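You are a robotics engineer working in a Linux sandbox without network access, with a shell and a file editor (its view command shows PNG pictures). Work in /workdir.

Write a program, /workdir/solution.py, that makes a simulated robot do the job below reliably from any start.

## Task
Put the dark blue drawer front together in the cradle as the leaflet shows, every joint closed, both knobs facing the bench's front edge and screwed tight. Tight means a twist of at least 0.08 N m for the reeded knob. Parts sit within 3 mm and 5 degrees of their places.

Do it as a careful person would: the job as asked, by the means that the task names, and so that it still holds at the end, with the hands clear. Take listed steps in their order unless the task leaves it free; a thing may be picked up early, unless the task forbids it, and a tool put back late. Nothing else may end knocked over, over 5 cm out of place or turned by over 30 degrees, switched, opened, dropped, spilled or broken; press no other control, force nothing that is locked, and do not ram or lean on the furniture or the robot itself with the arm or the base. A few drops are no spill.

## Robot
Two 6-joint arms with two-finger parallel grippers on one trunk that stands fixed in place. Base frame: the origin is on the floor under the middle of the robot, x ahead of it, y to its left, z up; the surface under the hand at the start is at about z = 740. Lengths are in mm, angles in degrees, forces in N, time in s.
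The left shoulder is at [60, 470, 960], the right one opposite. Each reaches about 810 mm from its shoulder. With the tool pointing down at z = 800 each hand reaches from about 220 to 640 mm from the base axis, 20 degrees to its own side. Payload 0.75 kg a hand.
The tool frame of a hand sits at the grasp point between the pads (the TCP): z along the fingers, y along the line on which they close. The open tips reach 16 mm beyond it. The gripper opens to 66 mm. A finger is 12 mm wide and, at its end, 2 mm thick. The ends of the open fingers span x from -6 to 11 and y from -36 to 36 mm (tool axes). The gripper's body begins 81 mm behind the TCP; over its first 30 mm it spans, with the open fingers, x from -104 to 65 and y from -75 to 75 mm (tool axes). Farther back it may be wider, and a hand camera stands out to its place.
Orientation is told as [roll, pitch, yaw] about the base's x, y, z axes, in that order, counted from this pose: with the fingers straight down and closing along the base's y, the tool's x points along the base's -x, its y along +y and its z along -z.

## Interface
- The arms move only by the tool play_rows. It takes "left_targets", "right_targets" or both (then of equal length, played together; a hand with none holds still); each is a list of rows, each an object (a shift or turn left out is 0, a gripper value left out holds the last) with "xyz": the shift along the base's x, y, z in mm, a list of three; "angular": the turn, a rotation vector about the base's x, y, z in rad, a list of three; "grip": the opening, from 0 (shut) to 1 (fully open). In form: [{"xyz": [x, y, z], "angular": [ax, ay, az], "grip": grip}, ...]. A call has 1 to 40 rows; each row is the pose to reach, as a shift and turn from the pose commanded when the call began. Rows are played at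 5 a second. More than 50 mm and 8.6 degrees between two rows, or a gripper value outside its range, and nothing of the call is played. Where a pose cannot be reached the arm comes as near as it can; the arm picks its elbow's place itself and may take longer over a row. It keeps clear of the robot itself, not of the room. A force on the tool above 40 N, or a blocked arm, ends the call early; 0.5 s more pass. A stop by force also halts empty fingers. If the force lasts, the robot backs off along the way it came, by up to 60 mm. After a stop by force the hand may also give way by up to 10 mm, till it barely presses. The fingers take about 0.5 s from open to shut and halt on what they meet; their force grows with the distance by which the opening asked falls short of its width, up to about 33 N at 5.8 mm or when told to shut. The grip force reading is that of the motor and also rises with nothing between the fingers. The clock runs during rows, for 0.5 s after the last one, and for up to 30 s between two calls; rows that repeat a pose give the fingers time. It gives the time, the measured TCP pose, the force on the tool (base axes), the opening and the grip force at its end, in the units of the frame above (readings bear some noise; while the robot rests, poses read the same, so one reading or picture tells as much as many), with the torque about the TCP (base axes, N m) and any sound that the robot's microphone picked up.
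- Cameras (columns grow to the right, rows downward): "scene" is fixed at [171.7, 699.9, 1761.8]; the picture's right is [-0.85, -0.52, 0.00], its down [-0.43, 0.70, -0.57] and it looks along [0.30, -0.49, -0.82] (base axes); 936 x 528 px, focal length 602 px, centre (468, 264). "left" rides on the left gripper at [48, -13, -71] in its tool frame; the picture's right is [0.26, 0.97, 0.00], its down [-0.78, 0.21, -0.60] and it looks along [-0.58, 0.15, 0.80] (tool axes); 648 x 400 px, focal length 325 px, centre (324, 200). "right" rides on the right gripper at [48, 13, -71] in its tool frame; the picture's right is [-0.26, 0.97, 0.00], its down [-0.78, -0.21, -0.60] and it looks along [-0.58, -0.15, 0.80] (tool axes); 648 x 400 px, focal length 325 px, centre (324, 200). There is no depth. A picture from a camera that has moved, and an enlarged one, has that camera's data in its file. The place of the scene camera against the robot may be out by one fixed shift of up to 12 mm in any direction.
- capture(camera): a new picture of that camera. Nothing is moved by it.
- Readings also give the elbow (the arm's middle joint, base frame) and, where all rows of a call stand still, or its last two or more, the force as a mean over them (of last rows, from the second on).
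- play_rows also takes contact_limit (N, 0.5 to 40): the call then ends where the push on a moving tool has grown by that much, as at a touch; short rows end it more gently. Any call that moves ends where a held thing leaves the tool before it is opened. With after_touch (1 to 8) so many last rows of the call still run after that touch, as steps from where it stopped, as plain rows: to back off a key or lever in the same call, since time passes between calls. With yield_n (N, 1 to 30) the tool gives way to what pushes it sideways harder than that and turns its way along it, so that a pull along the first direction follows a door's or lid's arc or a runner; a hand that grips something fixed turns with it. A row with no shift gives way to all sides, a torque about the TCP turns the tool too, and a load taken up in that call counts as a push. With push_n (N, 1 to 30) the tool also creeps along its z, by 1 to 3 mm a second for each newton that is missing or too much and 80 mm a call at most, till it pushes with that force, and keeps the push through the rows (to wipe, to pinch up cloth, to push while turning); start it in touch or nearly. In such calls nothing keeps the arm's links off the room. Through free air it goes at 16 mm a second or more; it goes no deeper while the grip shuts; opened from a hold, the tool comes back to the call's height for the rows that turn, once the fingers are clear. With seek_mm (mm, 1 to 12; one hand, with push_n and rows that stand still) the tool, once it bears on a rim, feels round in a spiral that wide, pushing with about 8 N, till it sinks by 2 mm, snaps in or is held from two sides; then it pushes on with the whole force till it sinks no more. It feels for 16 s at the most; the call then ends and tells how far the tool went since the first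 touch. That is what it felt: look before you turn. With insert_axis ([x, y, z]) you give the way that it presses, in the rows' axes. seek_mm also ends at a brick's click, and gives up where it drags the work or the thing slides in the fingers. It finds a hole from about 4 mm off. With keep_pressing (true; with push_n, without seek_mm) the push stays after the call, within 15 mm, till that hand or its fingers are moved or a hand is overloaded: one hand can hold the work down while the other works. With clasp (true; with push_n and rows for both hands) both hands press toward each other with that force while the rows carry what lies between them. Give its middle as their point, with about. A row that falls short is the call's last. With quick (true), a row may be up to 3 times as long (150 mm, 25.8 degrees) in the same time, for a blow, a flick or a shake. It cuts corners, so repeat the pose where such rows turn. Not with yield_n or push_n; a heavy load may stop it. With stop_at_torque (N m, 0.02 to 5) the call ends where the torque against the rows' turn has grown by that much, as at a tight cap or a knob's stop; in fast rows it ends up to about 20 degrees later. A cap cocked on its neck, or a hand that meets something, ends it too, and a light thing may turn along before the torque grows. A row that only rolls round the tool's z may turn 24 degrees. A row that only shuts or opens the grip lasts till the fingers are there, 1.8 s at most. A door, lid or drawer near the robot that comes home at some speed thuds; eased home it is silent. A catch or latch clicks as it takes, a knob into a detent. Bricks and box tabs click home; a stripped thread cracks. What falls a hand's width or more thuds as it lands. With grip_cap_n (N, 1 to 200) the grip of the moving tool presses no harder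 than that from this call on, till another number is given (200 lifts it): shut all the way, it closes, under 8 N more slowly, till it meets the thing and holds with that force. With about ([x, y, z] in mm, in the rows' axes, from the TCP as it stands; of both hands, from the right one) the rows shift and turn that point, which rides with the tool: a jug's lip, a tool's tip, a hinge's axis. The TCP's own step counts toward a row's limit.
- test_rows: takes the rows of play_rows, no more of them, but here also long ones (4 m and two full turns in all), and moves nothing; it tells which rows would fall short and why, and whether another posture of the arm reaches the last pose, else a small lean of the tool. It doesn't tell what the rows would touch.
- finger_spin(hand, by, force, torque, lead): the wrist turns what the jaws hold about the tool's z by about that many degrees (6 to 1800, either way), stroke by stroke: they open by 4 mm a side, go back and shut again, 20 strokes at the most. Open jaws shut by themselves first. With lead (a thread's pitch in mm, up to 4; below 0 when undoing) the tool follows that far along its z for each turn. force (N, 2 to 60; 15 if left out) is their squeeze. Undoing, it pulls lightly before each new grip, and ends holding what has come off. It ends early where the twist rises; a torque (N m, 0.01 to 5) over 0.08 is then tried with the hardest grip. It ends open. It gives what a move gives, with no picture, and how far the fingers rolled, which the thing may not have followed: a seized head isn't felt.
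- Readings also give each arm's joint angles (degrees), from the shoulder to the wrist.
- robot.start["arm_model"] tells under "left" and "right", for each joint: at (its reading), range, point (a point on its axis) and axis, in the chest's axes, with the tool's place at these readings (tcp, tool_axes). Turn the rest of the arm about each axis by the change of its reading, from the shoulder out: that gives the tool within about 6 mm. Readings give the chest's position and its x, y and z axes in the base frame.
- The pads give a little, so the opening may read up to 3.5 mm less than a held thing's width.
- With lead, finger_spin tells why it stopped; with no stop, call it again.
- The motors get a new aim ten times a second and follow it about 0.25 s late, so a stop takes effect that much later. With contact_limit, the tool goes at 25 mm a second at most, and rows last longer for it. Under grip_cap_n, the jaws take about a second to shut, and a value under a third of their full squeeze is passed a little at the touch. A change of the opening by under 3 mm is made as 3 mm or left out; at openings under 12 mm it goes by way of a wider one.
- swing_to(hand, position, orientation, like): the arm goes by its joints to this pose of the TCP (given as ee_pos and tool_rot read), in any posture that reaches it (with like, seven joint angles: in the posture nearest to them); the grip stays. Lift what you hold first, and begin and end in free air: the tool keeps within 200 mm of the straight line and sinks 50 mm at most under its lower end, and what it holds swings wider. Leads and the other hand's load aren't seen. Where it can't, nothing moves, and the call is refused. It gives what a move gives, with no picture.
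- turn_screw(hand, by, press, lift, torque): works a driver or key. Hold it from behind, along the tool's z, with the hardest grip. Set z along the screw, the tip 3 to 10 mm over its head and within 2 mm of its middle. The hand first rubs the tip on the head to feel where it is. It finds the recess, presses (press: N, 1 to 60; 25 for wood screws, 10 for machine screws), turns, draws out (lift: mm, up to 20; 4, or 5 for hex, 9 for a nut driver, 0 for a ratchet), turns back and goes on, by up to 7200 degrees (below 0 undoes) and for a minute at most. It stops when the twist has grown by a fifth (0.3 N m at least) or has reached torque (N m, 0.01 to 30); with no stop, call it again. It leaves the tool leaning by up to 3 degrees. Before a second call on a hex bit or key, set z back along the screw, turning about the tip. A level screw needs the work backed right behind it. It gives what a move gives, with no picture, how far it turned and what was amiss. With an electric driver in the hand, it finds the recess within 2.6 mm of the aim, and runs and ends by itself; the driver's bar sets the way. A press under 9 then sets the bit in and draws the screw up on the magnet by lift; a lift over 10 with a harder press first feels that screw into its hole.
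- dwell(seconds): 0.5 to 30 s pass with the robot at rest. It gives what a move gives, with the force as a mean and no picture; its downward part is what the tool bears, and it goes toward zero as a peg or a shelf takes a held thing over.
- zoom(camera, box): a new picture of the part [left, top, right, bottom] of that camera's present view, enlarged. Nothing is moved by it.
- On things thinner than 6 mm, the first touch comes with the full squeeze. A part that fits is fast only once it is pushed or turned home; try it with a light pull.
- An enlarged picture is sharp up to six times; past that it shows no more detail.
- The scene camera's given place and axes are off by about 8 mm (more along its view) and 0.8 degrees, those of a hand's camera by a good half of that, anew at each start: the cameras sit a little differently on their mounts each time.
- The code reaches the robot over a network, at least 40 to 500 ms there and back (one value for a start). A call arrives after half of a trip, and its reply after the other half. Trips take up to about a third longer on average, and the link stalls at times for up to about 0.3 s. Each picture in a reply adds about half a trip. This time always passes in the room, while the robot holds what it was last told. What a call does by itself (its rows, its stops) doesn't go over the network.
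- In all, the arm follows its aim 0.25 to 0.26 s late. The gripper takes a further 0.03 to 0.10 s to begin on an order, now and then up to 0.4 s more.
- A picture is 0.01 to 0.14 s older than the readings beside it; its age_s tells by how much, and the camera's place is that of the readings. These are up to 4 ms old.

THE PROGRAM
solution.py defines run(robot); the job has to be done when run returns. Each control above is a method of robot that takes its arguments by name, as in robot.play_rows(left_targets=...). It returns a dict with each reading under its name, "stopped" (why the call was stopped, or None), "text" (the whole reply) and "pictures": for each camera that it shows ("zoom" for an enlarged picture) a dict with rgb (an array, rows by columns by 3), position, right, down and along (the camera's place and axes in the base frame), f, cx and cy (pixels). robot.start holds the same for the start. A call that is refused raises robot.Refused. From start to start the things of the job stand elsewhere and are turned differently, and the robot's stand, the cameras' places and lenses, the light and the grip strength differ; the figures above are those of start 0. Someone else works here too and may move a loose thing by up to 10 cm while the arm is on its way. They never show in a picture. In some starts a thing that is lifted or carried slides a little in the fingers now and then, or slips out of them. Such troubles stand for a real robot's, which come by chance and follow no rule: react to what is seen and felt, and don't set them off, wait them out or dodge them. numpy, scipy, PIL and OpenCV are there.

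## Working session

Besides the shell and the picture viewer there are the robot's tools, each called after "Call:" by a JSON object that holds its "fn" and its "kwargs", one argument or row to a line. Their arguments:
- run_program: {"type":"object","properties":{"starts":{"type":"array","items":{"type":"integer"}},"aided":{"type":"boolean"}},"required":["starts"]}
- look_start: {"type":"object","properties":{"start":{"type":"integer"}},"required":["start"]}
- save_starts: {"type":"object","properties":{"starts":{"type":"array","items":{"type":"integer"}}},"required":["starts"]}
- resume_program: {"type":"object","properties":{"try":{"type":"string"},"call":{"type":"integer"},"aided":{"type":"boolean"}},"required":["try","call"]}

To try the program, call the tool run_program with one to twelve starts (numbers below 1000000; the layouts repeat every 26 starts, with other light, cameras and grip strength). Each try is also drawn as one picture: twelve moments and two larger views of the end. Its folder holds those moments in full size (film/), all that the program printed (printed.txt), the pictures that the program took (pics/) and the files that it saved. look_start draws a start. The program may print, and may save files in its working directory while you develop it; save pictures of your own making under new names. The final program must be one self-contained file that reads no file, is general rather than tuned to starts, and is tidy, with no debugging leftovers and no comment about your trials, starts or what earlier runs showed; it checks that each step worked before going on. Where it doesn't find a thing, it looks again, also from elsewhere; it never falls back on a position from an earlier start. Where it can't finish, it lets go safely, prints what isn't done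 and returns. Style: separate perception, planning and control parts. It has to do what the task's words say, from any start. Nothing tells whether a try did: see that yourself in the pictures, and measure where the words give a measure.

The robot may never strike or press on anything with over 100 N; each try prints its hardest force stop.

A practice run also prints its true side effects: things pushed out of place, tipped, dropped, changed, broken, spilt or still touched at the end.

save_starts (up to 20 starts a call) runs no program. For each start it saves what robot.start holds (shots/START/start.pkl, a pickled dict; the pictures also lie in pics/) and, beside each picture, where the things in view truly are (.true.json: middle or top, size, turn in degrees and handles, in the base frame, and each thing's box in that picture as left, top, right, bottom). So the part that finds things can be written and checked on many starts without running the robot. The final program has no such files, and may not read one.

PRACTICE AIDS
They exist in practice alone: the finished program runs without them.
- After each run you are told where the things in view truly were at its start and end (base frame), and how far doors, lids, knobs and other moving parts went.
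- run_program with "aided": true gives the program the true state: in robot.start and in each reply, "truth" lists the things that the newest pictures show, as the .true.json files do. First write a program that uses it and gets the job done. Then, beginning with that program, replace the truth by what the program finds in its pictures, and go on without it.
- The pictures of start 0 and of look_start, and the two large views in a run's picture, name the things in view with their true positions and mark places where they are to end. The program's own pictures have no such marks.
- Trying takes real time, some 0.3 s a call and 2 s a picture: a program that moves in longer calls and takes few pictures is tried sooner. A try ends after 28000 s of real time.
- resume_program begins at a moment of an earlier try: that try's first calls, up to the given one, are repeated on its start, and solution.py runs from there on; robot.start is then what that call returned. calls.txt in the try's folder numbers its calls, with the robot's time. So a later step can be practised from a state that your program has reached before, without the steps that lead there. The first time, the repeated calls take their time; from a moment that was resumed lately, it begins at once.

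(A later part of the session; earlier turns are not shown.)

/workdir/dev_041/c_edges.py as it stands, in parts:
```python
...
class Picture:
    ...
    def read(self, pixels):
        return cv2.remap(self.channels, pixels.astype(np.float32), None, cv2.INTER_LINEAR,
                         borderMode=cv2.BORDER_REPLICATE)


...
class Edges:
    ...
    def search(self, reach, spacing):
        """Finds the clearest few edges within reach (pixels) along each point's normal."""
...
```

```bash
cd /workdir; for d in runs/041_start*; do echo "== $d"; grep -E -B3 "SETBACK" $d/log.txt | cut -c1-190; grep -E "INSPECT|END| !" $d/log.txt | cut -c1-230; done
```

```text
== runs/041_start306
[364 465]     look rail 12 d0.6/0.1 13/13 91/91   
[366 466]     look rail 12 d0.1/0.0 0/0 92/92   
[369 471]   ! play_rows stopped in row 6 (left hand): the held thing left the tool; the commanded pose is now the measured one | stopped in row 6 (left hand): the held thing left the tool; t
[369 471] SETBACK Lost("the rail isn't where it should be") ['fill', 'pick', 'glide', 'follow']
[369 471]   ! play_rows stopped in row 6 (left hand): the held thing left the tool; the commanded pose is now the measured one | stopped in row 6 (left hand): the held thing left the tool; the commanded pose is now the measured on
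[563 778] INSPECT [] [] 0.6 [-0.4 -0.6  0.5] [-0.4 -0.9  1. ] [ 0.2 -1.   0.3] [ 0.  -1.   0.5] [-0.1 -1.  -1. ] [ 0.4 -0.7 -1. ] [ 0.6 -1.5  0.2] [-0.4 -1.  -1.2]
[759 1051] INSPECT [] [] 0.1 [-1.   0.4  0.9] [-0.1  1.   0.7] [-0.5  0.8  1.2] [-0.4  0.5  0.9] [-0.2  0.9 -0.9] [-0.7  1.2 -0.9] [0.1 1.1 0.4] [-0.3  1.5 -0.8] [-0.7  2.  -0.8]
[763 1063] END The drawer front is done.
== runs/041_start307
[65 94] checkpoint
[65 94] PICK upright 27 left w45 at[-7.  0. -8.] z[0.9 0.  0.5] x[-0.5  0.   0.9] cost 0.3 q [  1.  29. 105.  37.  48.  71.] left stile
[67 102]     look upright 27 d0.1/0.0 54/61 0/72 12/73 12/74 0/72 0/48 0/79 12/70 12/42 LOST  
[67 102] SETBACK Lost("the upright isn't where it should be") ['fill', 'pick', 'close_on', 'find', 'expect']
[493 749] INSPECT [] [] 0.1 [-0.1 -0.5 -0.2] [ 0.6 -0.3  0. ] [ 0.5 -0.5  0.1] [0.1 0.2 0.8] [ 0.3 -0.3 -0.7] [ 0.4 -0.7 -0.9] [ 0.1 -0.2  0.2] [-0.2  0.9 -1. ]
[658 1016] INSPECT [] [] 0.5 [-0.4  0.7  0.7] [ 0.5  1.3 -0.9] [0.  1.2 1. ] [0.3 1.1 1.6] [ 0.1  0.8 -0. ] [-0.2  0.8 -0.7] [0.5 1.5 0.3] [-0.8  1.7 -0.6] [-0.6  0.2 -0.8]
[661 1029] END The drawer front is done.
== runs/041_start308
[199 321]   held w5 at[-22.   3.  -7.] z[ 1.  -0.1  0.2] x[-0.3 -0.4  0.9] width 3.4
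[199 321] INSERT left panel left cost 0.1 q [ 59.  14. 110. -93.  61.  99.]
[200 328]   ! play_rows stopped in row 17 (left hand): the held thing left the tool; the commanded pose is now the measured one | stopped in row 17 (left hand): the held thing left the tool;
[200 328] SETBACK Lost("the panel isn't where it should be") ['fill', 'deliver', 'insert', 'travel', 'follow']
--
[219 365]     look panel 78 d2.8/0.6 12/12 64/68   
[221 366]     look panel 78 d0.1/0.2 0/0 69/75 72/74   
[224 372]   ! play_rows stopped in row 5 (left hand): the held thing left the tool; the commanded pose is now the measured one | stopped in row 5 (left hand): the held thing left the tool; t
[224 372] SETBACK Lost("the panel isn't where it should be") ['fill', 'pick', 'glide', 'follow']
[200 328]   ! play_rows stopped in row 17 (left hand): the held thing left the tool; the commanded pose is now the measured one | stopped in row 17 (left hand): the held thing left the tool; the commanded pose is now the measured 
[224 372]   ! play_rows stopped in row 5 (left hand): the held thing left the tool; the commanded pose is now the measured one | stopped in row 5 (left hand): the held thing left the tool; the commanded pose is now the measured on
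[604 921] INSPECT [] [] 0.5 [-0.4 -1.  -0.2] [-0.8 -1.9  1.3] [-0.4 -1.7 -0.9] [-0.4 -1.1  0.7] [-0.6 -0.4  0.1] [-0.5 -1.8 -1. ] [-0.5 -2.6  0.1] [-0.8 -1.4 -1.1]
[788 1208] INSPECT [] [] 0.6 [-0.3  0.1 -0.5] [ 0.9 -0.6 -0.3] [-0.   0.5  0.8] [ 0.5 -0.8  0.3] [ 0.3  1.1 -0.4] [ 0.2 -0.6 -0.6] [0.6 0.6 0.1] [-0.1 -0.1 -1. ] [-0.4  0.4 -1.1]
[791 1221] END The drawer front is done.
== runs/041_start309
[114 177]   held w45 at[-8. -0.  5.] z[ 1.   0.  -0.3] x[-0.3 -0.  -1. ] width 44.2
[114 177] PASS upright 19 w20 at[ -0.  -5. -34.] z[0.  0.3 0.9] x[ 0.   0.9 -0.3] cost 1.2 [361.8 -53.4 884.4]
[116 190]   ! play_rows stopped in row 8 (left hand): the held thing left the tool; the commanded pose is now the measured one | stopped in row 8 (left hand): the held thing left the tool; t
[116 190] SETBACK Lost("the upright isn't where it should be") ['fill', 'deliver', 'pass_on', 'travel', 'follow']
--
[226 361]     look panel 36 d0.7/0.1 0/0 51/53   
[228 363]     look panel 36 d0.2/0.1 0/0 60/63   
[233 370]   ! play_rows stopped in row 6 (right hand): the held thing left the tool; the commanded pose is now the measured one | stopped in row 6 (right hand): the held thing left the tool;
[233 370] SETBACK Lost("the panel isn't where it should be") ['fill', 'pick', 'glide', 'follow']
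[116 190]   ! play_rows stopped in row 8 (left hand): the held thing left the tool; the commanded pose is now the measured one | stopped in row 8 (left hand): the held thing left the tool; the commanded pose is now the measured on
[233 370]   ! play_rows stopped in row 6 (right hand): the held thing left the tool; the commanded pose is now the measured one | stopped in row 6 (right hand): the held thing left the tool; the commanded pose is now the measured 
[551 857] INSPECT [] [] 0.1 [ 0.1  0.7 -0.6] [-0.2  0.8  0.2] [ 0.3  0.8 -0.6] [-0.1  0.8  0. ] [-0.1  0.7 -0.9] [ 0.1 -0.7 -0.8] [-0.1  0.7  0.6] [-0.5  1.8 -0.3]
[696 1122] INSPECT [] [] 0.9 [-0.1 -0.7 -0.6] [ 0.5 -1.1  0.6] [-0.1 -0.8 -1.1] [-0.4 -1.   0.3] [ 0.   0.  -0.1] [-0.2 -2.8 -1.2] [ 0.9 -1.7 -0.4] [-0.4 -1.5 -1.1] [-0.9 -0.9 -0.7]
[699 1133] END The drawer front is done.
== runs/041_start310
[476 698] INSPECT [] [] 0.1 [-0.3 -0.5 -0.4] [-0.4 -1.   0. ] [ 0.  -1.1 -0.3] [-0.4 -0.8 -0. ] [ 0.2  0.4 -0.3] [-0.6 -1.5 -1.2] [-0.1 -1.6  0.1] [-0.7 -1.1 -0.8]
[660 977] INSPECT [] [] 0.2 [-0.2  0.6 -1.2] [0.  0.5 0.3] [-0.2 -0.4 -0.3] [-0.1 -0.1 -0.1] [-0.3  2.7 -0.8] [-0.3  0.2 -0.5] [ 0.2  0.2 -0.2] [-0.7  2.  -0.7] [-0.6  0.5 -0.9]
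[663 988] END The drawer front is done.
== runs/041_start311
[523 862] INSPECT [] [] 0.7 [-0.6  0.3  0.5] [-0.7  0.2  0.6] [ 0.3 -0.1  0.4] [-0.4 -0.3  0.3] [-0.1  0.   0. ] [-0.  -0.8 -0.8] [-0.7 -1.   0.8] [-0.5  0.1 -0.8]
[709 1179] INSPECT [] [] 1.2 [-0.7  0.6  0.7] [-0.3  1.2  0.2] [-0.4  0.6  0.8] [0.1 1.1 1.2] [-0.2  1.   0.1] [-0.2  1.3 -0.5] [1.2 1.  0.3] [-0.6  1.4 -0.6] [-0.7  0.2 -0.2]
[713 1192] END The drawer front is done.
== runs/041_start313
[545 771] INSPECT [] [] 1.2 [-0.4 -0.8 -0.9] [-1.1 -0.7 -0.5] [-0.2 -1.2 -0.7] [-0.5 -0.3 -0.4] [-0.8 -1.6 -0.9] [-0.6 -0.4 -1. ] [-1.2 -1.2  0.4] [-0.8 -1.7 -1.1]
[698 1022] INSPECT [] [] 1.2 [-0.8  0.7 -0.7] [-1.2  0.9 -0.2] [-1.   0.4  0.7] [-1.1  0.2  0.1] [-1.3  0.7 -0.9] [-1.1  0.6 -0.3] [-1.2  0.2  0.3] [-1.4  1.  -0.8] [-1.7  1.5 -0.1]
[702 1036] END The drawer front is done.
== runs/041_start315
[506 794] INSPECT [] [] 1.4 [-0.3 -0.9 -0.2] [-0.2 -1.5  0. ] [-0.3 -0.5 -0.6] [-1.8 -0.6  0.5] [-0.5 -1.8 -0.3] [-1.  -0.2 -1. ] [-1.4 -2.1  0.6] [-1.9 -2.2 -0.6]
[683 1085] INSPECT [] [] 1.1 [ 0.   0.5 -0.6] [-0.4  0.3  0.3] [-0.1  0.4 -0.7] [-0.4  0.6  0.7] [-0.4  0.3 -0.4] [-0.5  1.   0.6] [-1.1  0.9  0.6] [-0.9  0.5 -0.5] [-1.8  0.5  0.2]
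[687 1102] END The drawer front is done.
== runs/041_start317
[11 11] survey tied 8 of 8 ra8[331  59 750] pa11[ 548 -155  756] mu18[451 432 750] mu24[566 424 749] kn35[ 587 -327  739] kn39[374 554 741] ra41[391 126 763] pa44[565  64 758] mu50[333 422 7
[13 40]     look rail 8 d1.0/0.3 100/111 59/59   
[15 44]     look upright 50 d1.2/0.0 92/98 0/62 5/62 5/60 1/56 5/62 1/56 3/57 5/61 LOST  
[15 44] SETBACK Lost("the upright isn't where it should be") ['take_stock', 'identify', 'expect']
--
[359 516]     look knob 39 d0.2/0.2 40/48 44/50 45/48   
[361 517]     look knob 39 d0.1/0.1 37/39 57/60   
[365 523]   ! play_rows stopped in row 5 (left hand): the held thing left the tool; the commanded pose is now the measured one | stopped in row 5 (left hand): the held thing left the tool; t
[365 523] SETBACK Lost("the knob isn't where it should be") ['fill', 'pick', 'glide', 'follow']
[365 523]   ! play_rows stopped in row 5 (left hand): the held thing left the tool; the commanded pose is now the measured one | stopped in row 5 (left hand): the held thing left the tool; the commanded pose is now the measured on
[551 815] INSPECT [] [] 0.4 [-0.1 -0.8 -0.1] [-0.4 -1.   0.8] [ 0.9 -1.2 -0.7] [ 0.1 -1.2  0.5] [-0.1 -1.5 -0.7] [ 0.8 -1.2 -1.5] [ 0.4 -1.6 -0.4] [-0.6 -2.  -1.1]
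[736 1091] INSPECT [] [] 0.5 [-0.7 -0.   1.2] [0.1 0.2 1.1] [ 0.1 -0.4  1.8] [ 0.2 -0.1  1.5] [ 0.  -0.6 -0.2] [-0.3 -1.3 -0.1] [ 0.5 -0.3  0.1] [-0.4 -1.2 -0.9] [-1.  -1.4 -0.7]
[739 1104] END The drawer front is done.
== runs/041_start319
[367 504]     look knob 29 d3.2/1.8 47/55 49/54 49/55   
[369 505]     look knob 29 d0.3/0.4 40/50 66/68   
[373 512]   ! play_rows stopped in row 6 (left hand): the held thing left the tool; the commanded pose is now the measured one | stopped in row 6 (left hand): the held thing left the tool; t
[373 512] SETBACK Lost("the knob isn't where it should be") ['fill', 'pick', 'glide', 'follow']
[373 512]   ! play_rows stopped in row 6 (left hand): the held thing left the tool; the commanded pose is now the measured one | stopped in row 6 (left hand): the held thing left the tool; the commanded pose is now the measured on
[535 784] INSPECT [] [] 0.2 [-0.5  0.8  0.3] [-0.1  1.2  0.2] [0.7 1.1 0.8] [-0.1  1.3  0.5] [-0.4  1.1 -0.9] [ 0.3 -0.1 -0.2] [0.2 1.4 0.1] [-0.2  2.4 -1.1]
[756 1138] INSPECT [] [] 0.6 [-0.5 -0.4  0.5] [-0.6 -0.8  1.9] [-0.  -1.2  0.3] [-0.5 -1.3  1.1] [-0.6  0.8  0.3] [-0.7 -2.5 -0. ] [-0.6 -1.3  0.4] [-0.9 -1.5 -1. ] [-1.6 -0.9 -0.7]
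[759 1151] END The drawer front is done.
== runs/041_start321
[525 819] INSPECT [] [] 0.1 [-0.6 -0.9  0.3] [ 0.6 -0.7  0.5] [-0.2 -1.1 -0.6] [-0.2 -0.2 -0.2] [ 0.2 -1.9 -0.5] [-0.3 -1.7 -1.2] [ 0.1 -0.8  0.3] [-0.4 -1.7 -1.2]
[672 1085] INSPECT [] [] 0.2 [-0.5 -0.8  0.6] [ 0.7 -1.  -0.3] [-0.1 -0.7  0.9] [-0.3 -1.2  0.2] [-0.2 -1.7 -1.1] [-0.4 -1.7 -0.2] [-0.2 -1.1  0.2] [-0.5 -2.2 -2. ] [-0.5 -1.  -0.7]
[675 1096] END The drawer front is done.
== runs/041_start331
[561 896] INSPECT [] [] 0.7 [ 0.2 -0.8 -0.5] [ 0.4 -0.9 -0.1] [ 1.1 -1.5 -0.7] [ 1.  -1.3  0.3] [ 0.5 -0.1 -1.4] [ 0.8 -1.8 -1.6] [ 0.7 -1.2 -0.7] [ 0.5 -2.  -2.5]
[779 1239] INSPECT [] [] 0.1 [-0.5  0.5 -0.7] [-0.9  1.1 -1.3] [0.3 0.8 0.5] [-0.4  0.9  0.1] [-0.5  2.1 -1.5] [-0.4 -0.4 -1.3] [-0.1  1.2 -0.5] [-0.4  0.8 -1.8] [-0.3  2.  -1.7]
[782 1252] END The drawer front is done.
```

```bash
cd /workdir && sed -n 110,191p dev/y_debug.py; grep -h -E "TIGHT|pull" runs/041_start30*/log.txt | cut -c1-200 | head -40
```

```text
        f = sorted(glob.glob("/workdir/runs/*start%s*/state*_t%.2f.pkl" % (start, robot.start["time"])))[-1]
        r.n = int(f.split("state")[-1][:4]); print("resumed", f)
        return r, loads(open(f, "rb").read())
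    return r, None
def gd(g): return 'w%d at%s z%s x%s'%(g.width,g.tool[:3,3].round(),g.tool[:3,2].round(1),g.tool[:3,0].round(1))
@wrap(Fitter,"pick")
def _(old,self,thing,o):
    say("PICK",thing.name,o.arm.hand,gd(o.grasp),"cost %.1f"%o.cost,"q",(o.arm.q/DEG).round(),getattr(o,'slot',None) and o.slot.title); old(self,thing,o); say("  held",gd(self.grasp_of(thing)),"width",self.scene.opening[o.arm.hand])
@wrap(Fitter,"pass_on")
def _(old,self,thing,o):
    say("PASS",thing.name,gd(o.grasp),"cost %.1f"%o.cost,o.pose[:3,3]); old(self,thing,o); say("  held",gd(self.grasp_of(thing)),"width",self.scene.opening[thing.holder])
@wrap(Fitter,"lay_down")
def _(old,self,thing,o):
    say("LAY",thing.name,o.pose[:3,3],"cost %.1f"%o.cost); old(self,thing,o)
@wrap(Fitter,"insert")
def _(old,self,slot,thing,o):
    say("INSERT",slot.title,thing.holder,"cost %.1f"%o.cost,"q",(o.arm.q/DEG).round()); return old(self,slot,thing,o)
@wrap(Fitter,"offsets")
def _(old,self,slot,thing,*a):
    r=old(self,slot,thing,*a); K=slot.socket(self.scene.pose); T=inverse(K)@self.scene.pose(thing); B=inverse(self.scene.pose(self.scene.cradle))@K
    say("    lift %.1f..%.1f aside %.1f"%(r[0].min(),r[0].max(),np.linalg.norm(r[1],axis=1).max()),(T[:3,3]-slot.offset[:3,3]),"rot",rotation_vector(T[:3,:3]@slot.offset[:3,:3].T)/DEG,"lean %.1f"%(np.arcsin(B[0,2])/DEG),"F",np.array(self.arms.reply[thing.holder+"_ft_force"]).round() if thing.holder else ""); return r
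@wrap(Fitter,"step_in")
def _(old,self,slot,thing,entry,nudge):
    say("  STEP",slot.title,entry,nudge); return old(self,slot,thing,entry,nudge)
@wrap(Fitter,"push_home")
def _(old,self,slot,thing,force):
    say("  PUSH",slot.title,force); return old(self,slot,thing,force)
@wrap(Fitter,"twist")
def _(old,self,hand,moves,sq):
    r=old(self,hand,moves,sq); say("  twist",[(o,round(a/DEG)) for o,a in moves],sq,"%.2f"%r,self.scene.opening[hand],self.arms.reply[hand+"_ee_pos"]); return r
@wrap(Fitter,"pull_tight")
def _(old,self,*a):
    r=old(self,*a); say("TIGHT",r); return r
@wrap(Fitter,"reseat")
def _(old,self,slot):
    say("RESEAT",slot.title); return old(self,slot)
@wrap(Fitter,"tighten")
def _(old,self,slot,rail):
    say("TIGHTEN",slot.title); return old(self,slot,rail)
@wrap(Fitter,"steady")
def _(old,self,o,rail,cams):
    say("STEADY",o.arm.hand,gd(o.grasp),"cost %.1f"%o.cost); old(self,o,rail,cams); S=self.scene; h=o.arm.hand
    say("  steady miss",(S.tool(h)-rail.nominal(S.pose(S.cradle))@o.grasp.tool)[:3,3],"F",self.arms.reply[h+"_ft_force"])
@wrap(Job,"inspect")
def _(old,self):
    r=old(self); c=self.scene.pose(self.scene.cradle)
    say("INSPECT",[s.title for s in r[0]],[s.title for s in r[1]],"%.1f"%r[2]," ".join(str((inverse(c)@self.scene.pose(s.thing))[:3,3]-s.nominal(np.eye(4))[:3,3]) for s in self.slots if s.thing))
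    say("  TRUE",sorted({(x["name"].split()[-1][:2],*map(int,x["centre"])) for x in TRUTH.get("now",[]) if x["name"]!="leaflet"})); return r
@wrap(Job,"advance")
def _(old,self):
    if self.scene.things: checkpoint(self)
    return old(self)
@wrap(Job,"recover")
def _(old,self,trouble):
    import traceback
    say("SETBACK",repr(trouble)[:110],[f.name for f in traceback.extract_tb(trouble.__traceback__) if f.name not in ("<lambda>","_")][2:]); return old(self,trouble)
@wrap(Fitter,"centre_on")
def _(old,self,hand,slot):
    r=old(self,hand,slot); S=self.scene; say("  knob lift %.1f at"%r,apply(inverse(slot.nominal(S.pose(S.cradle))),S.pose(slot.thing)[:3,3]),"true",sorted({(x["name"].split()[-1][:2],*map(int,x["centre"])) for x in TRUTH.get("now",[]) if x["name"].split()[-1] in ("panel","knob","rail")}),"F other",self.arms.reply[other(hand)+"_ft_force"]); return r
@wrap(Hands,"settle")
def _(old,self,hand,tool,points,tol,*a,**k):
    ms=[]; g=self.glide
    def gl(h,t): ms.append((self.scene.tool(hand)-tool)[:3,3]); g(h,t)
    self.glide=gl
    try: old(self,hand,tool,points,tol,*a,**k)
    finally: del self.glide
    if len(ms)>2: say("    settle",*ms,(self.scene.tool(hand)-tool)[:3,3],"F",np.array(self.arms.reply[hand+"_ft_force"]).round())
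def upgrade(job):
    """Brings a job that was saved by older code up to date."""
    if not hasattr(job,"top"):
        new=assembly()
        for a,b in zip(sum(job.steps,[]),sum(new,[])): b.thing,b.fast=a.thing,getattr(a,"fast",bool(a.thing))
        job.steps=new; job.slots=[s for st in new[1:] for s in st]; job.top=new[-2][0]; job.faults=[]; job.moved=set(); job.steadying=None
        for t in job.scene.things:
            if t.grasp: t.grasp.planned=True
    for k,v in dict(failures=0,reseatings=0,straightenings=0,settled=True,stale=False).items(): job.__dict__.setdefault(k,v)
    job.scene.__dict__.setdefault("fallen",set())
    job.room.__dict__.setdefault("margins",2)
    if not hasattr(job,"room"):
        job.room=Room(job.middle); job.leaflet=None
        if job.back is not None: job.room.back=job.back
    return job
[477 625] TIGHTEN left knob
[551 751] TIGHT True
[599 838] TIGHTEN right knob
[695 971] TIGHT False
[715 992] TIGHT False
[731 1010] TIGHT False
[746 1025] TIGHT True
[413 588] TIGHTEN left knob
[481 723] TIGHT True
[528 809] TIGHTEN right knob
[609 945] TIGHT False
[628 968] TIGHT False
[645 989] TIGHT True
[519 751] TIGHTEN left knob
[592 896] TIGHT True
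[651 991] TIGHTEN right knob
[738 1133] TIGHT False
[755 1155] TIGHT False
[776 1181] TIGHT True
[451 676] TIGHTEN right knob
[538 830] TIGHT True
[598 935] TIGHTEN left knob
[676 1085] TIGHT False
[684 1095] TIGHT True
```

```bash
cd /workdir && sed -n '/TIGHTEN right knob/,$p' runs/041_start306/log.txt | grep -E "twist|TIGHT|knob lift" | cut -c1-130 | tail -75
```

```text
[660 933]   twist [(0, 101)] 14 0.05 29.0 [447.2, -82.5, 856.7]
[661 934]   twist [(0, 122)] 14 0.02 29.0 [447.0, -82.7, 856.7]
[662 935]   twist [(0, 142)] 14 0.00 29.0 [447.1, -82.9, 856.7]
[663 936]   twist [(0, 163)] 14 0.04 29.0 [447.1, -83.1, 856.7]
[665 937]   knob lift 1.1 at [-0.4 -0.  -0.7] true [] F other [-1.1, -3.7, 15.2]
[666 941]   twist [(39.0, 19), (0, 19)] 14 -0.00 28.8 [447.1, -82.3, 855.5]
[667 942]   twist [(0, 40)] 14 0.01 28.8 [447.1, -82.3, 855.8]
[668 943]   twist [(0, 60)] 14 0.04 28.8 [446.9, -82.3, 856.0]
[669 944]   twist [(0, 81)] 14 0.03 28.8 [446.9, -82.4, 856.3]
[670 945]   twist [(0, 101)] 14 -0.02 28.8 [447.0, -82.6, 856.5]
[671 946]   twist [(0, 122)] 14 0.06 28.8 [447.4, -83.0, 856.7]
[672 947]   twist [(0, 142)] 14 0.02 28.8 [447.5, -83.3, 856.7]
[673 948]   twist [(0, 163)] 14 0.02 28.8 [447.4, -83.5, 856.6]
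[677 951]   knob lift 0.9 at [-0.2 -0.2 -0.8] true [] F other [-0.8, -3.5, 15.2]
[678 954]   twist [(39.0, 19), (0, 19)] 14 -0.02 29.0 [448.0, -82.6, 854.3]
[679 955]   twist [(0, 40)] 14 0.02 29.0 [448.1, -82.2, 854.9]
[680 956]   twist [(0, 60)] 14 0.03 29.0 [447.8, -81.8, 855.8]
[681 957]   twist [(0, 81)] 14 0.04 29.0 [448.1, -81.9, 856.7]
[682 958]   twist [(0, 101)] 14 0.06 29.0 [448.3, -82.4, 857.3]
[683 959]   twist [(0, 122)] 14 0.04 29.0 [448.3, -82.7, 857.8]
[684 960]   twist [(0, 142)] 14 0.04 29.0 [448.6, -83.4, 858.4]
[685 961]   twist [(0, 163)] 14 0.06 29.0 [449.0, -83.9, 858.1]
[690 965]   knob lift 0.5 at [ 0.1 -0.6 -0.6] true [] F other [-1.7, -3.4, 14.9]
[691 967]   twist [(39.0, 19)] 200 0.01 38.9 [448.3, -84.2, 854.3]
[692 968]   twist [(0, 20)] 200 0.04 28.8 [448.5, -83.5, 855.0]
[693 969]   twist [(0, 21)] 200 0.01 28.8 [448.5, -83.5, 855.0]
[694 970]   twist [(0, 22)] 200 0.02 28.8 [448.5, -83.4, 855.0]
[695 971]   twist [(0, 23)] 200 0.04 28.8 [448.5, -83.4, 855.1]
[695 971] TIGHT False
[696 973]   twist [(39.0, 19), (0, 19)] 14 -0.05 29.0 [448.4, -83.5, 854.9]
[697 974]   twist [(0, 40)] 14 0.04 29.0 [448.5, -83.1, 855.4]
[698 975]   twist [(0, 60)] 14 0.02 29.0 [448.4, -83.0, 855.9]
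[699 976]   twist [(0, 81)] 14 0.04 29.3 [448.6, -83.0, 856.4]
[700 977]   twist [(0, 101)] 14 0.04 29.3 [448.9, -83.3, 857.1]
[701 978]   twist [(0, 122)] 14 0.04 29.0 [448.9, -83.7, 857.5]
[702 979]   twist [(0, 142)] 14 0.05 29.3 [449.1, -84.0, 857.4]
[703 980]   twist [(0, 163)] 14 0.03 29.3 [449.2, -84.4, 857.4]
[708 984]   knob lift 0.2 at [ 0.2 -1.2 -0.5] true [] F other [-1.2, -3.6, 15.6]
[709 986]   twist [(39.0, 19)] 200 0.02 39.2 [448.9, -83.5, 858.3]
[710 987]   twist [(0, 20)] 200 0.03 28.8 [449.0, -83.7, 858.1]
[711 988]   twist [(0, 21)] 200 0.05 28.8 [448.8, -84.2, 858.1]
[712 989]   twist [(0, 22)] 200 0.05 28.8 [448.9, -83.8, 858.1]
[713 990]   twist [(0, 23)] 200 0.10 28.8 [449.0, -84.0, 858.0]
[714 991]   twist [(0, 25)] 200 0.01 28.8 [449.0, -83.8, 858.1]
[715 992]   twist [(0, 26)] 200 0.04 28.8 [449.1, -83.8, 858.1]
[715 992] TIGHT False
[716 994]   twist [(39.0, 19), (0, 19)] 14 -0.02 29.0 [449.3, -84.1, 858.0]
[717 995]   twist [(0, 40)] 14 0.06 29.0 [449.3, -84.4, 857.9]
[718 996]   twist [(0, 60)] 14 0.00 29.0 [449.6, -84.4, 857.8]
[719 997]   twist [(0, 81)] 14 0.03 29.0 [449.5, -84.5, 857.7]
[720 998]   twist [(0, 101)] 14 0.02 29.0 [449.3, -84.4, 857.2]
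[721 999]   twist [(0, 122)] 14 0.06 29.0 [449.3, -84.0, 856.8]
[722 1000]   twist [(0, 142)] 14 0.02 29.0 [449.4, -83.5, 856.5]
[723 1001]   twist [(0, 163)] 14 0.02 29.0 [449.4, -83.5, 856.4]
[726 1003]   knob lift -0.1 at [ 0.7 -1.1 -0.7] true [] F other [-0.6, -4.1, 15.1]
[727 1006]   twist [(39.0, 19)] 200 -0.06 38.9 [449.7, -84.3, 857.6]
[728 1007]   twist [(0, 20)] 200 0.03 28.8 [449.6, -84.3, 857.7]
[729 1008]   twist [(0, 21)] 200 0.03 28.8 [449.7, -84.4, 857.8]
[730 1008]   twist [(0, 22)] 200 0.06 28.8 [449.7, -84.6, 858.0]
[731 1010]   twist [(0, 23)] 200 0.05 28.8 [449.6, -84.7, 858.0]
[731 1010] TIGHT False
[732 1012]   twist [(39.0, 19), (0, 19)] 14 0.02 29.3 [449.2, -85.2, 858.0]
[733 1012]   twist [(0, 40)] 14 0.06 29.3 [449.2, -85.6, 858.0]
[734 1013]   twist [(0, 60)] 14 0.10 29.3 [449.3, -85.6, 857.7]
[735 1014]   twist [(0, 81)] 14 0.17 29.3 [449.3, -86.5, 857.4]
[738 1016]   knob lift 0.0 at [ 0.4 -0.8 -0.6] true [] F other [0.0, -3.9, 15.1]
[739 1018]   twist [(39.0, 19)] 200 -0.03 39.2 [448.3, -81.6, 854.9]
[740 1019]   twist [(0, 20)] 200 0.18 28.6 [448.1, -81.1, 855.0]
[741 1020]   twist [(0, 21)] 200 0.24 28.6 [448.0, -81.1, 855.1]
[742 1021]   twist [(0, 22)] 200 0.22 28.8 [448.0, -81.1, 855.1]
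[743 1022]   twist [(0, 23)] 200 0.24 28.8 [448.0, -81.1, 855.1]
[744 1023]   twist [(0, 25)] 200 0.26 28.8 [448.0, -81.0, 855.0]
[745 1024]   twist [(0, 26)] 200 0.25 28.8 [447.9, -80.9, 855.0]
[746 1025]   twist [(0, 27)] 200 0.34 28.8 [447.9, -80.9, 855.0]
[746 1025] TIGHT True
```

```bash
cd /workdir && python3 - <<'E'
import glob,re
for f in sorted(glob.glob('runs/041_start*/log.txt')):
    L=open(f).read().split('\n'); o=[]
    for i,l in enumerate(L):
        if 'TIGHT True' in l:
            t=[];j=i-1
            while 'twist' in L[j]: t.append(re.search(r'\] \d+ (-?\d\.\d+) ',L[j].split('twist')[1])[1]); j-=1
            lift=[re.search(r'knob lift (\S+)',x)[1] for x in L[:i] if 'knob lift' in x][-1]
            o.append(f"lift {lift}: "+' '.join(t[::-1]))
    print(f[5:-8],' | '.join(o))
E
```

```text
041_start306 lift 0.2: 0.01 0.09 0.13 0.12 0.13 0.21 0.15 0.19 0.16 0.17 | lift 0.0: -0.03 0.18 0.24 0.22 0.24 0.26 0.25 0.34
041_start307 lift 0.8: -0.03 0.08 0.12 0.15 0.15 0.14 0.23 0.14 0.17 0.18 | lift -0.2: -0.03 0.17 0.16 0.17 0.17 0.30
041_start308 lift 0.5: -0.01 0.09 0.20 0.18 0.20 0.17 0.17 0.20 0.20 0.22 | lift 0.3: -0.01 0.12 0.18 0.17 0.16 0.19 0.18 0.20 0.21 0.20
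041_start309 lift 0.3: -0.00 0.14 0.28 | lift -0.2: 0.03 0.25 0.40
041_start310 lift 2.0: -0.03 0.03 0.30 0.50 | lift 0.2: -0.02 0.11 0.39
041_start311 lift 1.2: 0.04 0.15 0.24 0.35 | lift 0.3: 0.01 0.15 0.13 0.16 0.23 0.17 0.21 0.18 0.19 0.12
041_start313 lift 0.7: -0.05 0.16 0.31 | lift 0.6: 0.03 0.10 0.19 0.16 0.19 0.19 0.21 0.18 0.24 0.16
041_start315 lift 2.3: -0.02 0.15 0.20 0.20 0.21 0.24 0.27 | lift 0.2: -0.00 0.14 0.16 0.15 0.20 0.24 0.20 0.27 0.31
041_start317 lift 0.1: -0.01 0.11 0.29 | lift -0.1: -0.01 0.11 0.25 0.48
041_start319 lift 1.0: 0.03 0.18 0.15 0.17 0.22 0.44 | lift 0.1: -0.04 0.17 0.15 0.14 0.17 0.21 0.17 0.17 0.23 0.12
041_start321 lift 1.2: 0.01 0.12 0.18 0.16 0.16 0.18 0.20 0.22 0.18 0.16 | lift -0.2: -0.01 0.10 0.17 0.47
041_start331 lift 0.1: -0.03 0.01 0.18 0.34 | lift -0.4: 0.03 0.15 0.22 0.17 0.21 0.20 0.21 0.21 0.20 0.19
```

View /workdir/runs/041_start308/film.png

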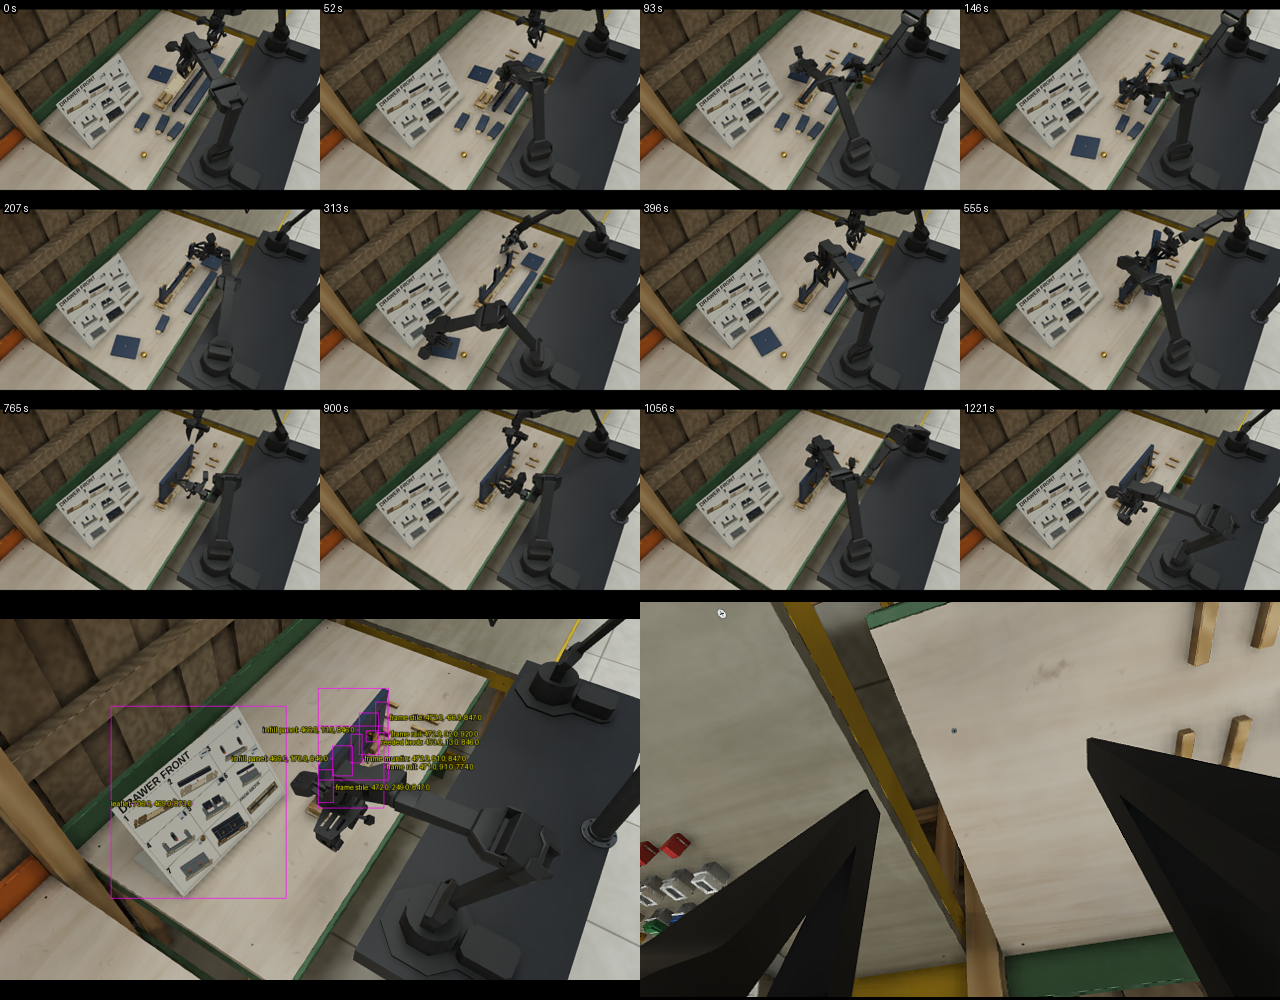

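Call:
{"fn": "run_program", "kwargs": {
  "starts": [340,342,344,346,348,350,351,352,353,354,355,356]
}}

```text
start 340: the program ran to its end; ended at 1005 s after 674 calls; force stops 0; side effects: none; picture: runs/042_start340/film.png
truly, at the start (base frame, mm): frame rail middle [382.0, -8.0, 762.0], turned -89.0 degrees; frame rail middle [317.0, -34.0, 750.0], turned -92.0 degrees; frame stile middle [338.0, 314.0, 750.0], turned 5.0 degrees; frame muntin middle [424.0, 291.0, 750.0], turned -13.0 degrees; frame stile middle [557.0, 335.0, 750.0], turned 19.0 degrees; infill panel middle [375.0, -377.0, 760.0], turned 165.0 degrees; infill panel middle [525.0, -5.0, 760.0], turned 149.0 degrees; reeded knob middle [422.0, 434.0, 754.0], turned 113.0 degrees; leaflet middle [725.0, 290.0, 873.0], turned -91.0 degrees
truly, at the end (base frame, mm): frame rail middle [472.0, -11.0, 774.0], turned -90.0 degrees; frame rail middle [472.0, -11.0, 920.0], turned -90.0 degrees; frame stile middle [472.0, -169.0, 847.0], turned 90.0 degrees; frame muntin middle [472.0, -11.0, 847.0], turned -90.0 degrees; frame stile middle [472.0, 146.0, 847.0], turned -90.0 degrees; infill panel middle [466.0, -91.0, 846.0], turned 90.0 degrees; infill panel middle [466.0, 67.0, 846.0], turned 90.0 degrees; reeded knob middle [453.0, 67.0, 846.0], turned -90.0 degrees; reeded knob middle [453.0, -91.0, 846.0], turned -90.0 degrees
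The drawer front is done.

start 342: the program ran to its end; ended at 1060 s after 631 calls; force stops 0; side effects: none; picture: runs/042_start342/film.png
truly, at the start (base frame, mm): frame rail middle [557.0, -73.0, 762.0], turned 87.0 degrees; frame rail middle [356.0, -45.0, 750.0], turned -83.0 degrees; frame stile middle [339.0, 284.0, 750.0], turned 0.0 degrees; frame muntin middle [451.0, 267.0, 750.0], turned -1.0 degrees; frame stile middle [521.0, 235.0, 750.0], turned -5.0 degrees; infill panel middle [340.0, -318.0, 763.0], turned 91.0 degrees; infill panel middle [567.0, -399.0, 761.0], turned -108.0 degrees; reeded knob middle [316.0, 431.0, 754.0], turned 92.0 degrees; reeded knob middle [344.0, -445.0, 754.0], turned -93.0 degrees
truly, at the end (base frame, mm): frame rail middle [471.0, -61.0, 774.0], turned 90.0 degrees; frame rail middle [472.0, -61.0, 920.0], turned -90.0 degrees; frame stile middle [472.0, -219.0, 847.0], turned 90.0 degrees; frame muntin middle [472.0, -61.0, 847.0], turned -90.0 degrees; frame stile middle [472.0, 96.0, 847.0], turned -90.0 degrees; infill panel middle [465.0, 18.0, 846.0], turned -90.0 degrees; infill panel middle [465.0, -140.0, 846.0], turned 90.0 degrees; reeded knob middle [453.0, 18.0, 846.0], turned -90.0 degrees; reeded knob middle [453.0, -140.0, 846.0], turned 90.0 degrees
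The drawer front is done.

start 344: the program ran to its end; ended at 1098 s after 715 calls; force stops 0; side effects: none; picture: runs/042_start344/film.png
truly, at the start (base frame, mm): frame rail middle [417.0, 91.0, 762.0], turned -91.0 degrees; frame rail middle [340.0, 168.0, 750.0], turned -96.0 degrees; frame stile middle [331.0, 477.0, 750.0], turned 8.0 degrees; frame muntin middle [415.0, 498.0, 750.0], turned 10.0 degrees; frame stile middle [548.0, 370.0, 750.0], turned 13.0 degrees; infill panel middle [455.0, -197.0, 764.0], turned -103.0 degrees; infill panel middle [586.0, 33.0, 750.0], turned 100.0 degrees; reeded knob middle [438.0, 632.0, 754.0], turned -72.0 degrees; reeded knob middle [602.0, -216.0, 754.0], turned -175.0 degrees; leaflet middle [778.0, 504.0, 873.0], turned -90.0 degrees
truly, at the end (base frame, mm): frame rail middle [471.0, 139.0, 774.0], turned -90.0 degrees; frame rail middle [472.0, 139.0, 920.0], turned -90.0 degrees; frame stile middle [472.0, 296.0, 847.0], turned -90.0 degrees; frame muntin middle [472.0, 139.0, 847.0], turned -90.0 degrees; frame stile middle [472.0, -19.0, 847.0], turned 90.0 degrees; infill panel middle [465.0, 60.0, 846.0], turned 90.0 degrees; infill panel middle [465.0, 217.0, 846.0], turned 90.0 degrees; reeded knob middle [453.0, 217.0, 846.0], turned -90.0 degrees; reeded knob middle [453.0, 60.0, 846.0], turned -90.0 degrees
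Setback: the knob isn't where it should be
The drawer front is done.

start 346: the program ran to its end; ended at 978 s after 685 calls; force stops 0; side effects: none; picture: runs/042_start346/film.png
truly, at the start (base frame, mm): frame rail middle [388.0, -31.0, 762.0], turned -93.0 degrees; frame rail middle [325.0, -76.0, 750.0], turned -88.0 degrees; frame stile middle [330.0, 246.0, 750.0], turned -6.0 degrees; frame muntin middle [457.0, 278.0, 750.0], turned -8.0 degrees; frame stile middle [587.0, 265.0, 750.0], turned 14.0 degrees; infill panel middle [365.0, -363.0, 764.0], turned -90.0 degrees; infill panel middle [570.0, -53.0, 757.0], turned -121.0 degrees; reeded knob middle [318.0, 354.0, 754.0], turned -75.0 degrees; reeded knob middle [445.0, -565.0, 754.0], turned -58.0 degrees
truly, at the end (base frame, mm): frame rail middle [472.0, -61.0, 774.0], turned -90.0 degrees; frame rail middle [472.0, -61.0, 920.0], turned -90.0 degrees; frame stile middle [472.0, -219.0, 847.0], turned 90.0 degrees; frame muntin middle [472.0, -61.0, 847.0], turned -90.0 degrees; frame stile middle [472.0, 97.0, 847.0], turned -90.0 degrees; infill panel middle [466.0, -139.0, 846.0], turned -90.0 degrees; infill panel middle [466.0, 18.0, 846.0], turned 90.0 degrees; reeded knob middle [453.0, 18.0, 846.0], turned 90.0 degrees; reeded knob middle [453.0, -139.0, 846.0], turned 90.0 degrees
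The drawer front is done.

start 348: the program ran to its end; ended at 1215 s after 853 calls; force stops 0; side effects: none; picture: runs/042_start348/film.png
truly, at the start (base frame, mm): frame rail middle [398.0, 28.0, 762.0], turned -91.0 degrees; frame rail middle [320.0, 26.0, 750.0], turned -86.0 degrees; frame stile middle [312.0, 314.0, 750.0], turned 5.0 degrees; frame muntin middle [398.0, 296.0, 750.0], turned -10.0 degrees; frame stile middle [521.0, 289.0, 750.0], turned 19.0 degrees; infill panel middle [365.0, -313.0, 764.0], turned -90.0 degrees; infill panel middle [565.0, -81.0, 757.0], turned -49.0 degrees; reeded knob middle [467.0, 447.0, 754.0], turned -78.0 degrees; reeded knob middle [345.0, -447.0, 754.0], turned 9.0 degrees
truly, at the end (base frame, mm): frame rail middle [472.0, -11.0, 774.0], turned -90.0 degrees; frame rail middle [472.0, -11.0, 920.0], turned -90.0 degrees; frame stile middle [472.0, -169.0, 847.0], turned 90.0 degrees; frame muntin middle [472.0, -11.0, 847.0], turned 90.0 degrees; frame stile middle [472.0, 146.0, 847.0], turned -90.0 degrees; infill panel middle [466.0, -90.0, 846.0], turned 90.0 degrees; infill panel middle [466.0, 67.0, 846.0], turned -90.0 degrees; reeded knob middle [453.0, 67.0, 846.0], turned 90.0 degrees; reeded knob middle [453.0, -90.0, 846.0], turned -90.0 degrees
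Setback: the panel is turned otherwise than it seemed to be
Setback: the panel isn't where it should be
The drawer front is done.

start 350: the program ran to its end; ended at 1202 s after 691 calls; force stops 0; side effects: none; picture: runs/042_start350/film.png
truly, at the start (base frame, mm): frame rail middle [390.0, 29.0, 762.0], turned -91.0 degrees; frame rail middle [317.0, -26.0, 750.0], turned -93.0 degrees; frame stile middle [319.0, 309.0, 750.0], turned -8.0 degrees; frame muntin middle [483.0, 321.0, 750.0], turned -1.0 degrees; frame stile middle [551.0, 324.0, 750.0], turned 4.0 degrees; infill panel middle [530.0, -320.0, 764.0], turned -4.0 degrees; infill panel middle [522.0, -20.0, 760.0], turned -79.0 degrees; reeded knob middle [491.0, 447.0, 754.0], turned 180.0 degrees; reeded knob middle [576.0, -420.0, 754.0], turned -84.0 degrees; leaflet middle [792.0, 220.0, 873.0], turned -85.0 degrees
truly, at the end (base frame, mm): frame rail middle [472.0, -11.0, 774.0], turned -90.0 degrees; frame rail middle [472.0, -11.0, 920.0], turned -90.0 degrees; frame stile middle [472.0, -169.0, 847.0], turned 90.0 degrees; frame muntin middle [472.0, -11.0, 847.0], turned -90.0 degrees; frame stile middle [472.0, 146.0, 847.0], turned -90.0 degrees; infill panel middle [466.0, -90.0, 846.0], turned 90.0 degrees; infill panel middle [466.0, 67.0, 846.0], turned -90.0 degrees; reeded knob middle [453.0, 67.0, 846.0], turned 90.0 degrees; reeded knob middle [453.0, -90.0, 846.0], turned 90.0 degrees
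Setback: the left stile won't go in
The drawer front is done.

start 351: the program ran to its end; ended at 1285 s after 717 calls; force stops 0; side effects: none; picture: runs/042_start351/film.png
truly, at the start (base frame, mm): frame rail middle [399.0, -107.0, 762.0], turned -89.0 degrees; frame rail middle [315.0, -156.0, 750.0], turned -92.0 degrees; frame stile middle [334.0, 197.0, 750.0], turned 3.0 degrees; frame muntin middle [403.0, 238.0, 750.0], turned 0.0 degrees; frame stile middle [515.0, 206.0, 750.0], turned -16.0 degrees; infill panel middle [476.0, -563.0, 750.0], turned 161.0 degrees; infill panel middle [572.0, -278.0, 756.0], turned 80.0 degrees; reeded knob middle [472.0, 333.0, 754.0], turned 50.0 degrees; reeded knob middle [446.0, -351.0, 754.0], turned 110.0 degrees
truly, at the end (base frame, mm): frame rail middle [472.0, -109.0, 774.0], turned -90.0 degrees; frame rail middle [472.0, -109.0, 920.0], turned -90.0 degrees; frame stile middle [471.0, -266.0, 847.0], turned 90.0 degrees; frame muntin middle [472.0, -109.0, 847.0], turned 90.0 degrees; frame stile middle [472.0, 49.0, 847.0], turned -90.0 degrees; infill panel middle [465.0, -187.0, 846.0], turned -90.0 degrees; infill panel middle [466.0, -30.0, 846.0], turned 90.0 degrees; reeded knob middle [453.0, -30.0, 846.0], turned -90.0 degrees; reeded knob middle [453.0, -187.0, 846.0], turned -90.0 degrees
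The drawer front is done.

start 352: the program ran to its end; ended at 1146 s after 822 calls; force stops 0; side effects: none; picture: runs/042_start352/film.png
truly, at the start (base frame, mm): frame rail middle [394.0, 23.0, 762.0], turned -90.0 degrees; frame rail middle [326.0, 55.0, 750.0], turned -91.0 degrees; frame stile middle [315.0, 367.0, 750.0], turned -8.0 degrees; frame muntin middle [462.0, 421.0, 750.0], turned -24.0 degrees; frame stile middle [562.0, 315.0, 750.0], turned 4.0 degrees; infill panel middle [371.0, -278.0, 760.0], turned 96.0 degrees; infill panel middle [603.0, -169.0, 757.0], turned -60.0 degrees; reeded knob middle [391.0, 595.0, 754.0], turned -68.0 degrees; reeded knob middle [561.0, -328.0, 754.0], turned 48.0 degrees; leaflet middle [770.0, 338.0, 873.0], turned -86.0 degrees
truly, at the end (base frame, mm): frame rail middle [471.0, 91.0, 774.0], turned -90.0 degrees; frame rail middle [472.0, 91.0, 920.0], turned -90.0 degrees; frame stile middle [472.0, 249.0, 847.0], turned -90.0 degrees; frame muntin middle [472.0, 91.0, 847.0], turned -90.0 degrees; frame stile middle [472.0, -66.0, 847.0], turned 90.0 degrees; infill panel middle [466.0, 13.0, 846.0], turned 90.0 degrees; infill panel middle [466.0, 171.0, 846.0], turned 90.0 degrees; reeded knob middle [453.0, 171.0, 846.0], turned -90.0 degrees; reeded knob middle [453.0, 13.0, 846.0], turned 90.0 degrees
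Setback: the knob isn't where it should be
The drawer front is done.

start 353: the program ran to its end; ended at 1280 s after 712 calls; force stops 0; side effects: none; picture: runs/042_start353/film.png
truly, at the start (base frame, mm): frame rail middle [384.0, 45.0, 762.0], turned -91.0 degrees; frame rail middle [327.0, 87.0, 750.0], turned -91.0 degrees; frame stile middle [314.0, 416.0, 750.0], turned 3.0 degrees; frame muntin middle [397.0, 408.0, 750.0], turned -2.0 degrees; frame stile middle [481.0, 432.0, 750.0], turned -9.0 degrees; infill panel middle [612.0, -183.0, 757.0], turned 12.0 degrees; infill panel middle [599.0, 39.0, 750.0], turned -83.0 degrees; reeded knob middle [461.0, 557.0, 754.0], turned 83.0 degrees; reeded knob middle [354.0, -406.0, 754.0], turned 179.0 degrees; leaflet middle [695.0, 476.0, 873.0], turned -108.0 degrees
truly, at the end (base frame, mm): frame rail middle [472.0, 91.0, 774.0], turned -90.0 degrees; frame rail middle [472.0, 92.0, 920.0], turned -90.0 degrees; frame stile middle [472.0, -66.0, 847.0], turned 90.0 degrees; frame muntin middle [472.0, 91.0, 847.0], turned 90.0 degrees; frame stile middle [472.0, 249.0, 847.0], turned -90.0 degrees; infill panel middle [466.0, 13.0, 846.0], turned 90.0 degrees; infill panel middle [466.0, 170.0, 846.0], turned 90.0 degrees; reeded knob middle [453.0, 170.0, 846.0], turned -90.0 degrees; reeded knob middle [453.0, 13.0, 846.0], turned 90.0 degrees; leaflet middle [695.0, 476.0, 873.0], turned -108.0 degrees
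The drawer front is done.

start 354: the program ran to its end; ended at 1063 s after 744 calls; force stops 0; side effects: none; picture: runs/042_start354/film.png
truly, at the start (base frame, mm): frame rail middle [393.0, 62.0, 762.0], turned -94.0 degrees; frame rail middle [313.0, 112.0, 750.0], turned -92.0 degrees; frame stile middle [343.0, 397.0, 750.0], turned -3.0 degrees; frame muntin middle [421.0, 447.0, 750.0], turned -7.0 degrees; frame stile middle [533.0, 366.0, 750.0], turned 15.0 degrees; infill panel middle [365.0, -213.0, 764.0], turned -90.0 degrees; infill panel middle [570.0, -189.0, 761.0], turned 100.0 degrees; reeded knob middle [468.0, 593.0, 754.0], turned -141.0 degrees; reeded knob middle [327.0, -321.0, 754.0], turned -168.0 degrees; leaflet middle [735.0, 353.0, 873.0], turned -78.0 degrees
truly, at the end (base frame, mm): frame rail middle [471.0, 91.0, 774.0], turned -90.0 degrees; frame rail middle [472.0, 91.0, 920.0], turned -90.0 degrees; frame stile middle [472.0, -67.0, 847.0], turned 90.0 degrees; frame muntin middle [472.0, 91.0, 847.0], turned -90.0 degrees; frame stile middle [472.0, 249.0, 847.0], turned -90.0 degrees; infill panel middle [466.0, 13.0, 846.0], turned -90.0 degrees; infill panel middle [465.0, 171.0, 846.0], turned 90.0 degrees; reeded knob middle [453.0, 171.0, 846.0], turned 88.0 degrees; reeded knob middle [453.0, 13.0, 846.0], turned -90.0 degrees
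Setback: the panel is turned otherwise than it seemed to be
Setback: the panel is turned otherwise than it seemed to be
The drawer front is done.

start 355: the program ran to its end; ended at 966 s after 631 calls; force stops 0; side effects: none; picture: runs/042_start355/film.png
truly, at the start (base frame, mm): frame rail middle [600.0, 159.0, 762.0], turned 74.0 degrees; frame rail middle [365.0, 112.0, 750.0], turned -95.0 degrees; frame stile middle [320.0, 387.0, 750.0], turned 0.0 degrees; frame muntin middle [393.0, 400.0, 750.0], turned -7.0 degrees; frame stile middle [522.0, 445.0, 750.0], turned 6.0 degrees; infill panel middle [354.0, -201.0, 764.0], turned 10.0 degrees; infill panel middle [592.0, -159.0, 758.0], turned 104.0 degrees; reeded knob middle [439.0, 533.0, 754.0], turned -100.0 degrees; reeded knob middle [402.0, -359.0, 754.0], turned -5.0 degrees
truly, at the end (base frame, mm): frame rail middle [471.0, 89.0, 774.0], turned 90.0 degrees; frame rail middle [472.0, 89.0, 920.0], turned -90.0 degrees; frame stile middle [472.0, -69.0, 847.0], turned 90.0 degrees; frame muntin middle [472.0, 89.0, 847.0], turned 90.0 degrees; frame stile middle [472.0, 247.0, 847.0], turned -90.0 degrees; infill panel middle [465.0, 10.0, 846.0], turned -90.0 degrees; infill panel middle [465.0, 168.0, 846.0], turned 90.0 degrees; reeded knob middle [453.0, 168.0, 846.0], turned -90.0 degrees; reeded knob middle [453.0, 10.0, 846.0], turned 90.0 degrees
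The drawer front is done.

start 356: the program ran to its end; ended at 1129 s after 715 calls; force stops 0; side effects: none; picture: runs/042_start356/film.png
truly, at the start (base frame, mm): frame rail middle [389.0, 127.0, 762.0], turned -90.0 degrees; frame rail middle [320.0, 105.0, 750.0], turned -93.0 degrees; frame stile middle [307.0, 418.0, 750.0], turned 0.0 degrees; frame muntin middle [391.0, 420.0, 750.0], turned 10.0 degrees; frame stile middle [491.0, 388.0, 750.0], turned -1.0 degrees; infill panel middle [460.0, -204.0, 764.0], turned 4.0 degrees; infill panel middle [615.0, 53.0, 750.0], turned 130.0 degrees; reeded knob middle [322.0, 531.0, 754.0], turned 39.0 degrees; reeded knob middle [331.0, -314.0, 754.0], turned -2.0 degrees; leaflet middle [675.0, 398.0, 873.0], turned -100.0 degrees
truly, at the end (base frame, mm): frame rail middle [472.0, 91.0, 774.0], turned -90.0 degrees; frame rail middle [472.0, 91.0, 920.0], turned -90.0 degrees; frame stile middle [472.0, -67.0, 847.0], turned 90.0 degrees; frame muntin middle [472.0, 91.0, 847.0], turned -90.0 degrees; frame stile middle [472.0, 249.0, 847.0], turned -90.0 degrees; infill panel middle [466.0, 12.0, 846.0], turned 90.0 degrees; infill panel middle [466.0, 169.0, 846.0], turned 90.0 degrees; reeded knob middle [453.0, 169.0, 846.0], turned 90.0 degrees; reeded knob middle [453.0, 12.0, 846.0], turned 90.0 degrees; leaflet middle [675.0, 398.0, 873.0], turned -100.0 degrees
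The drawer front is done.
```

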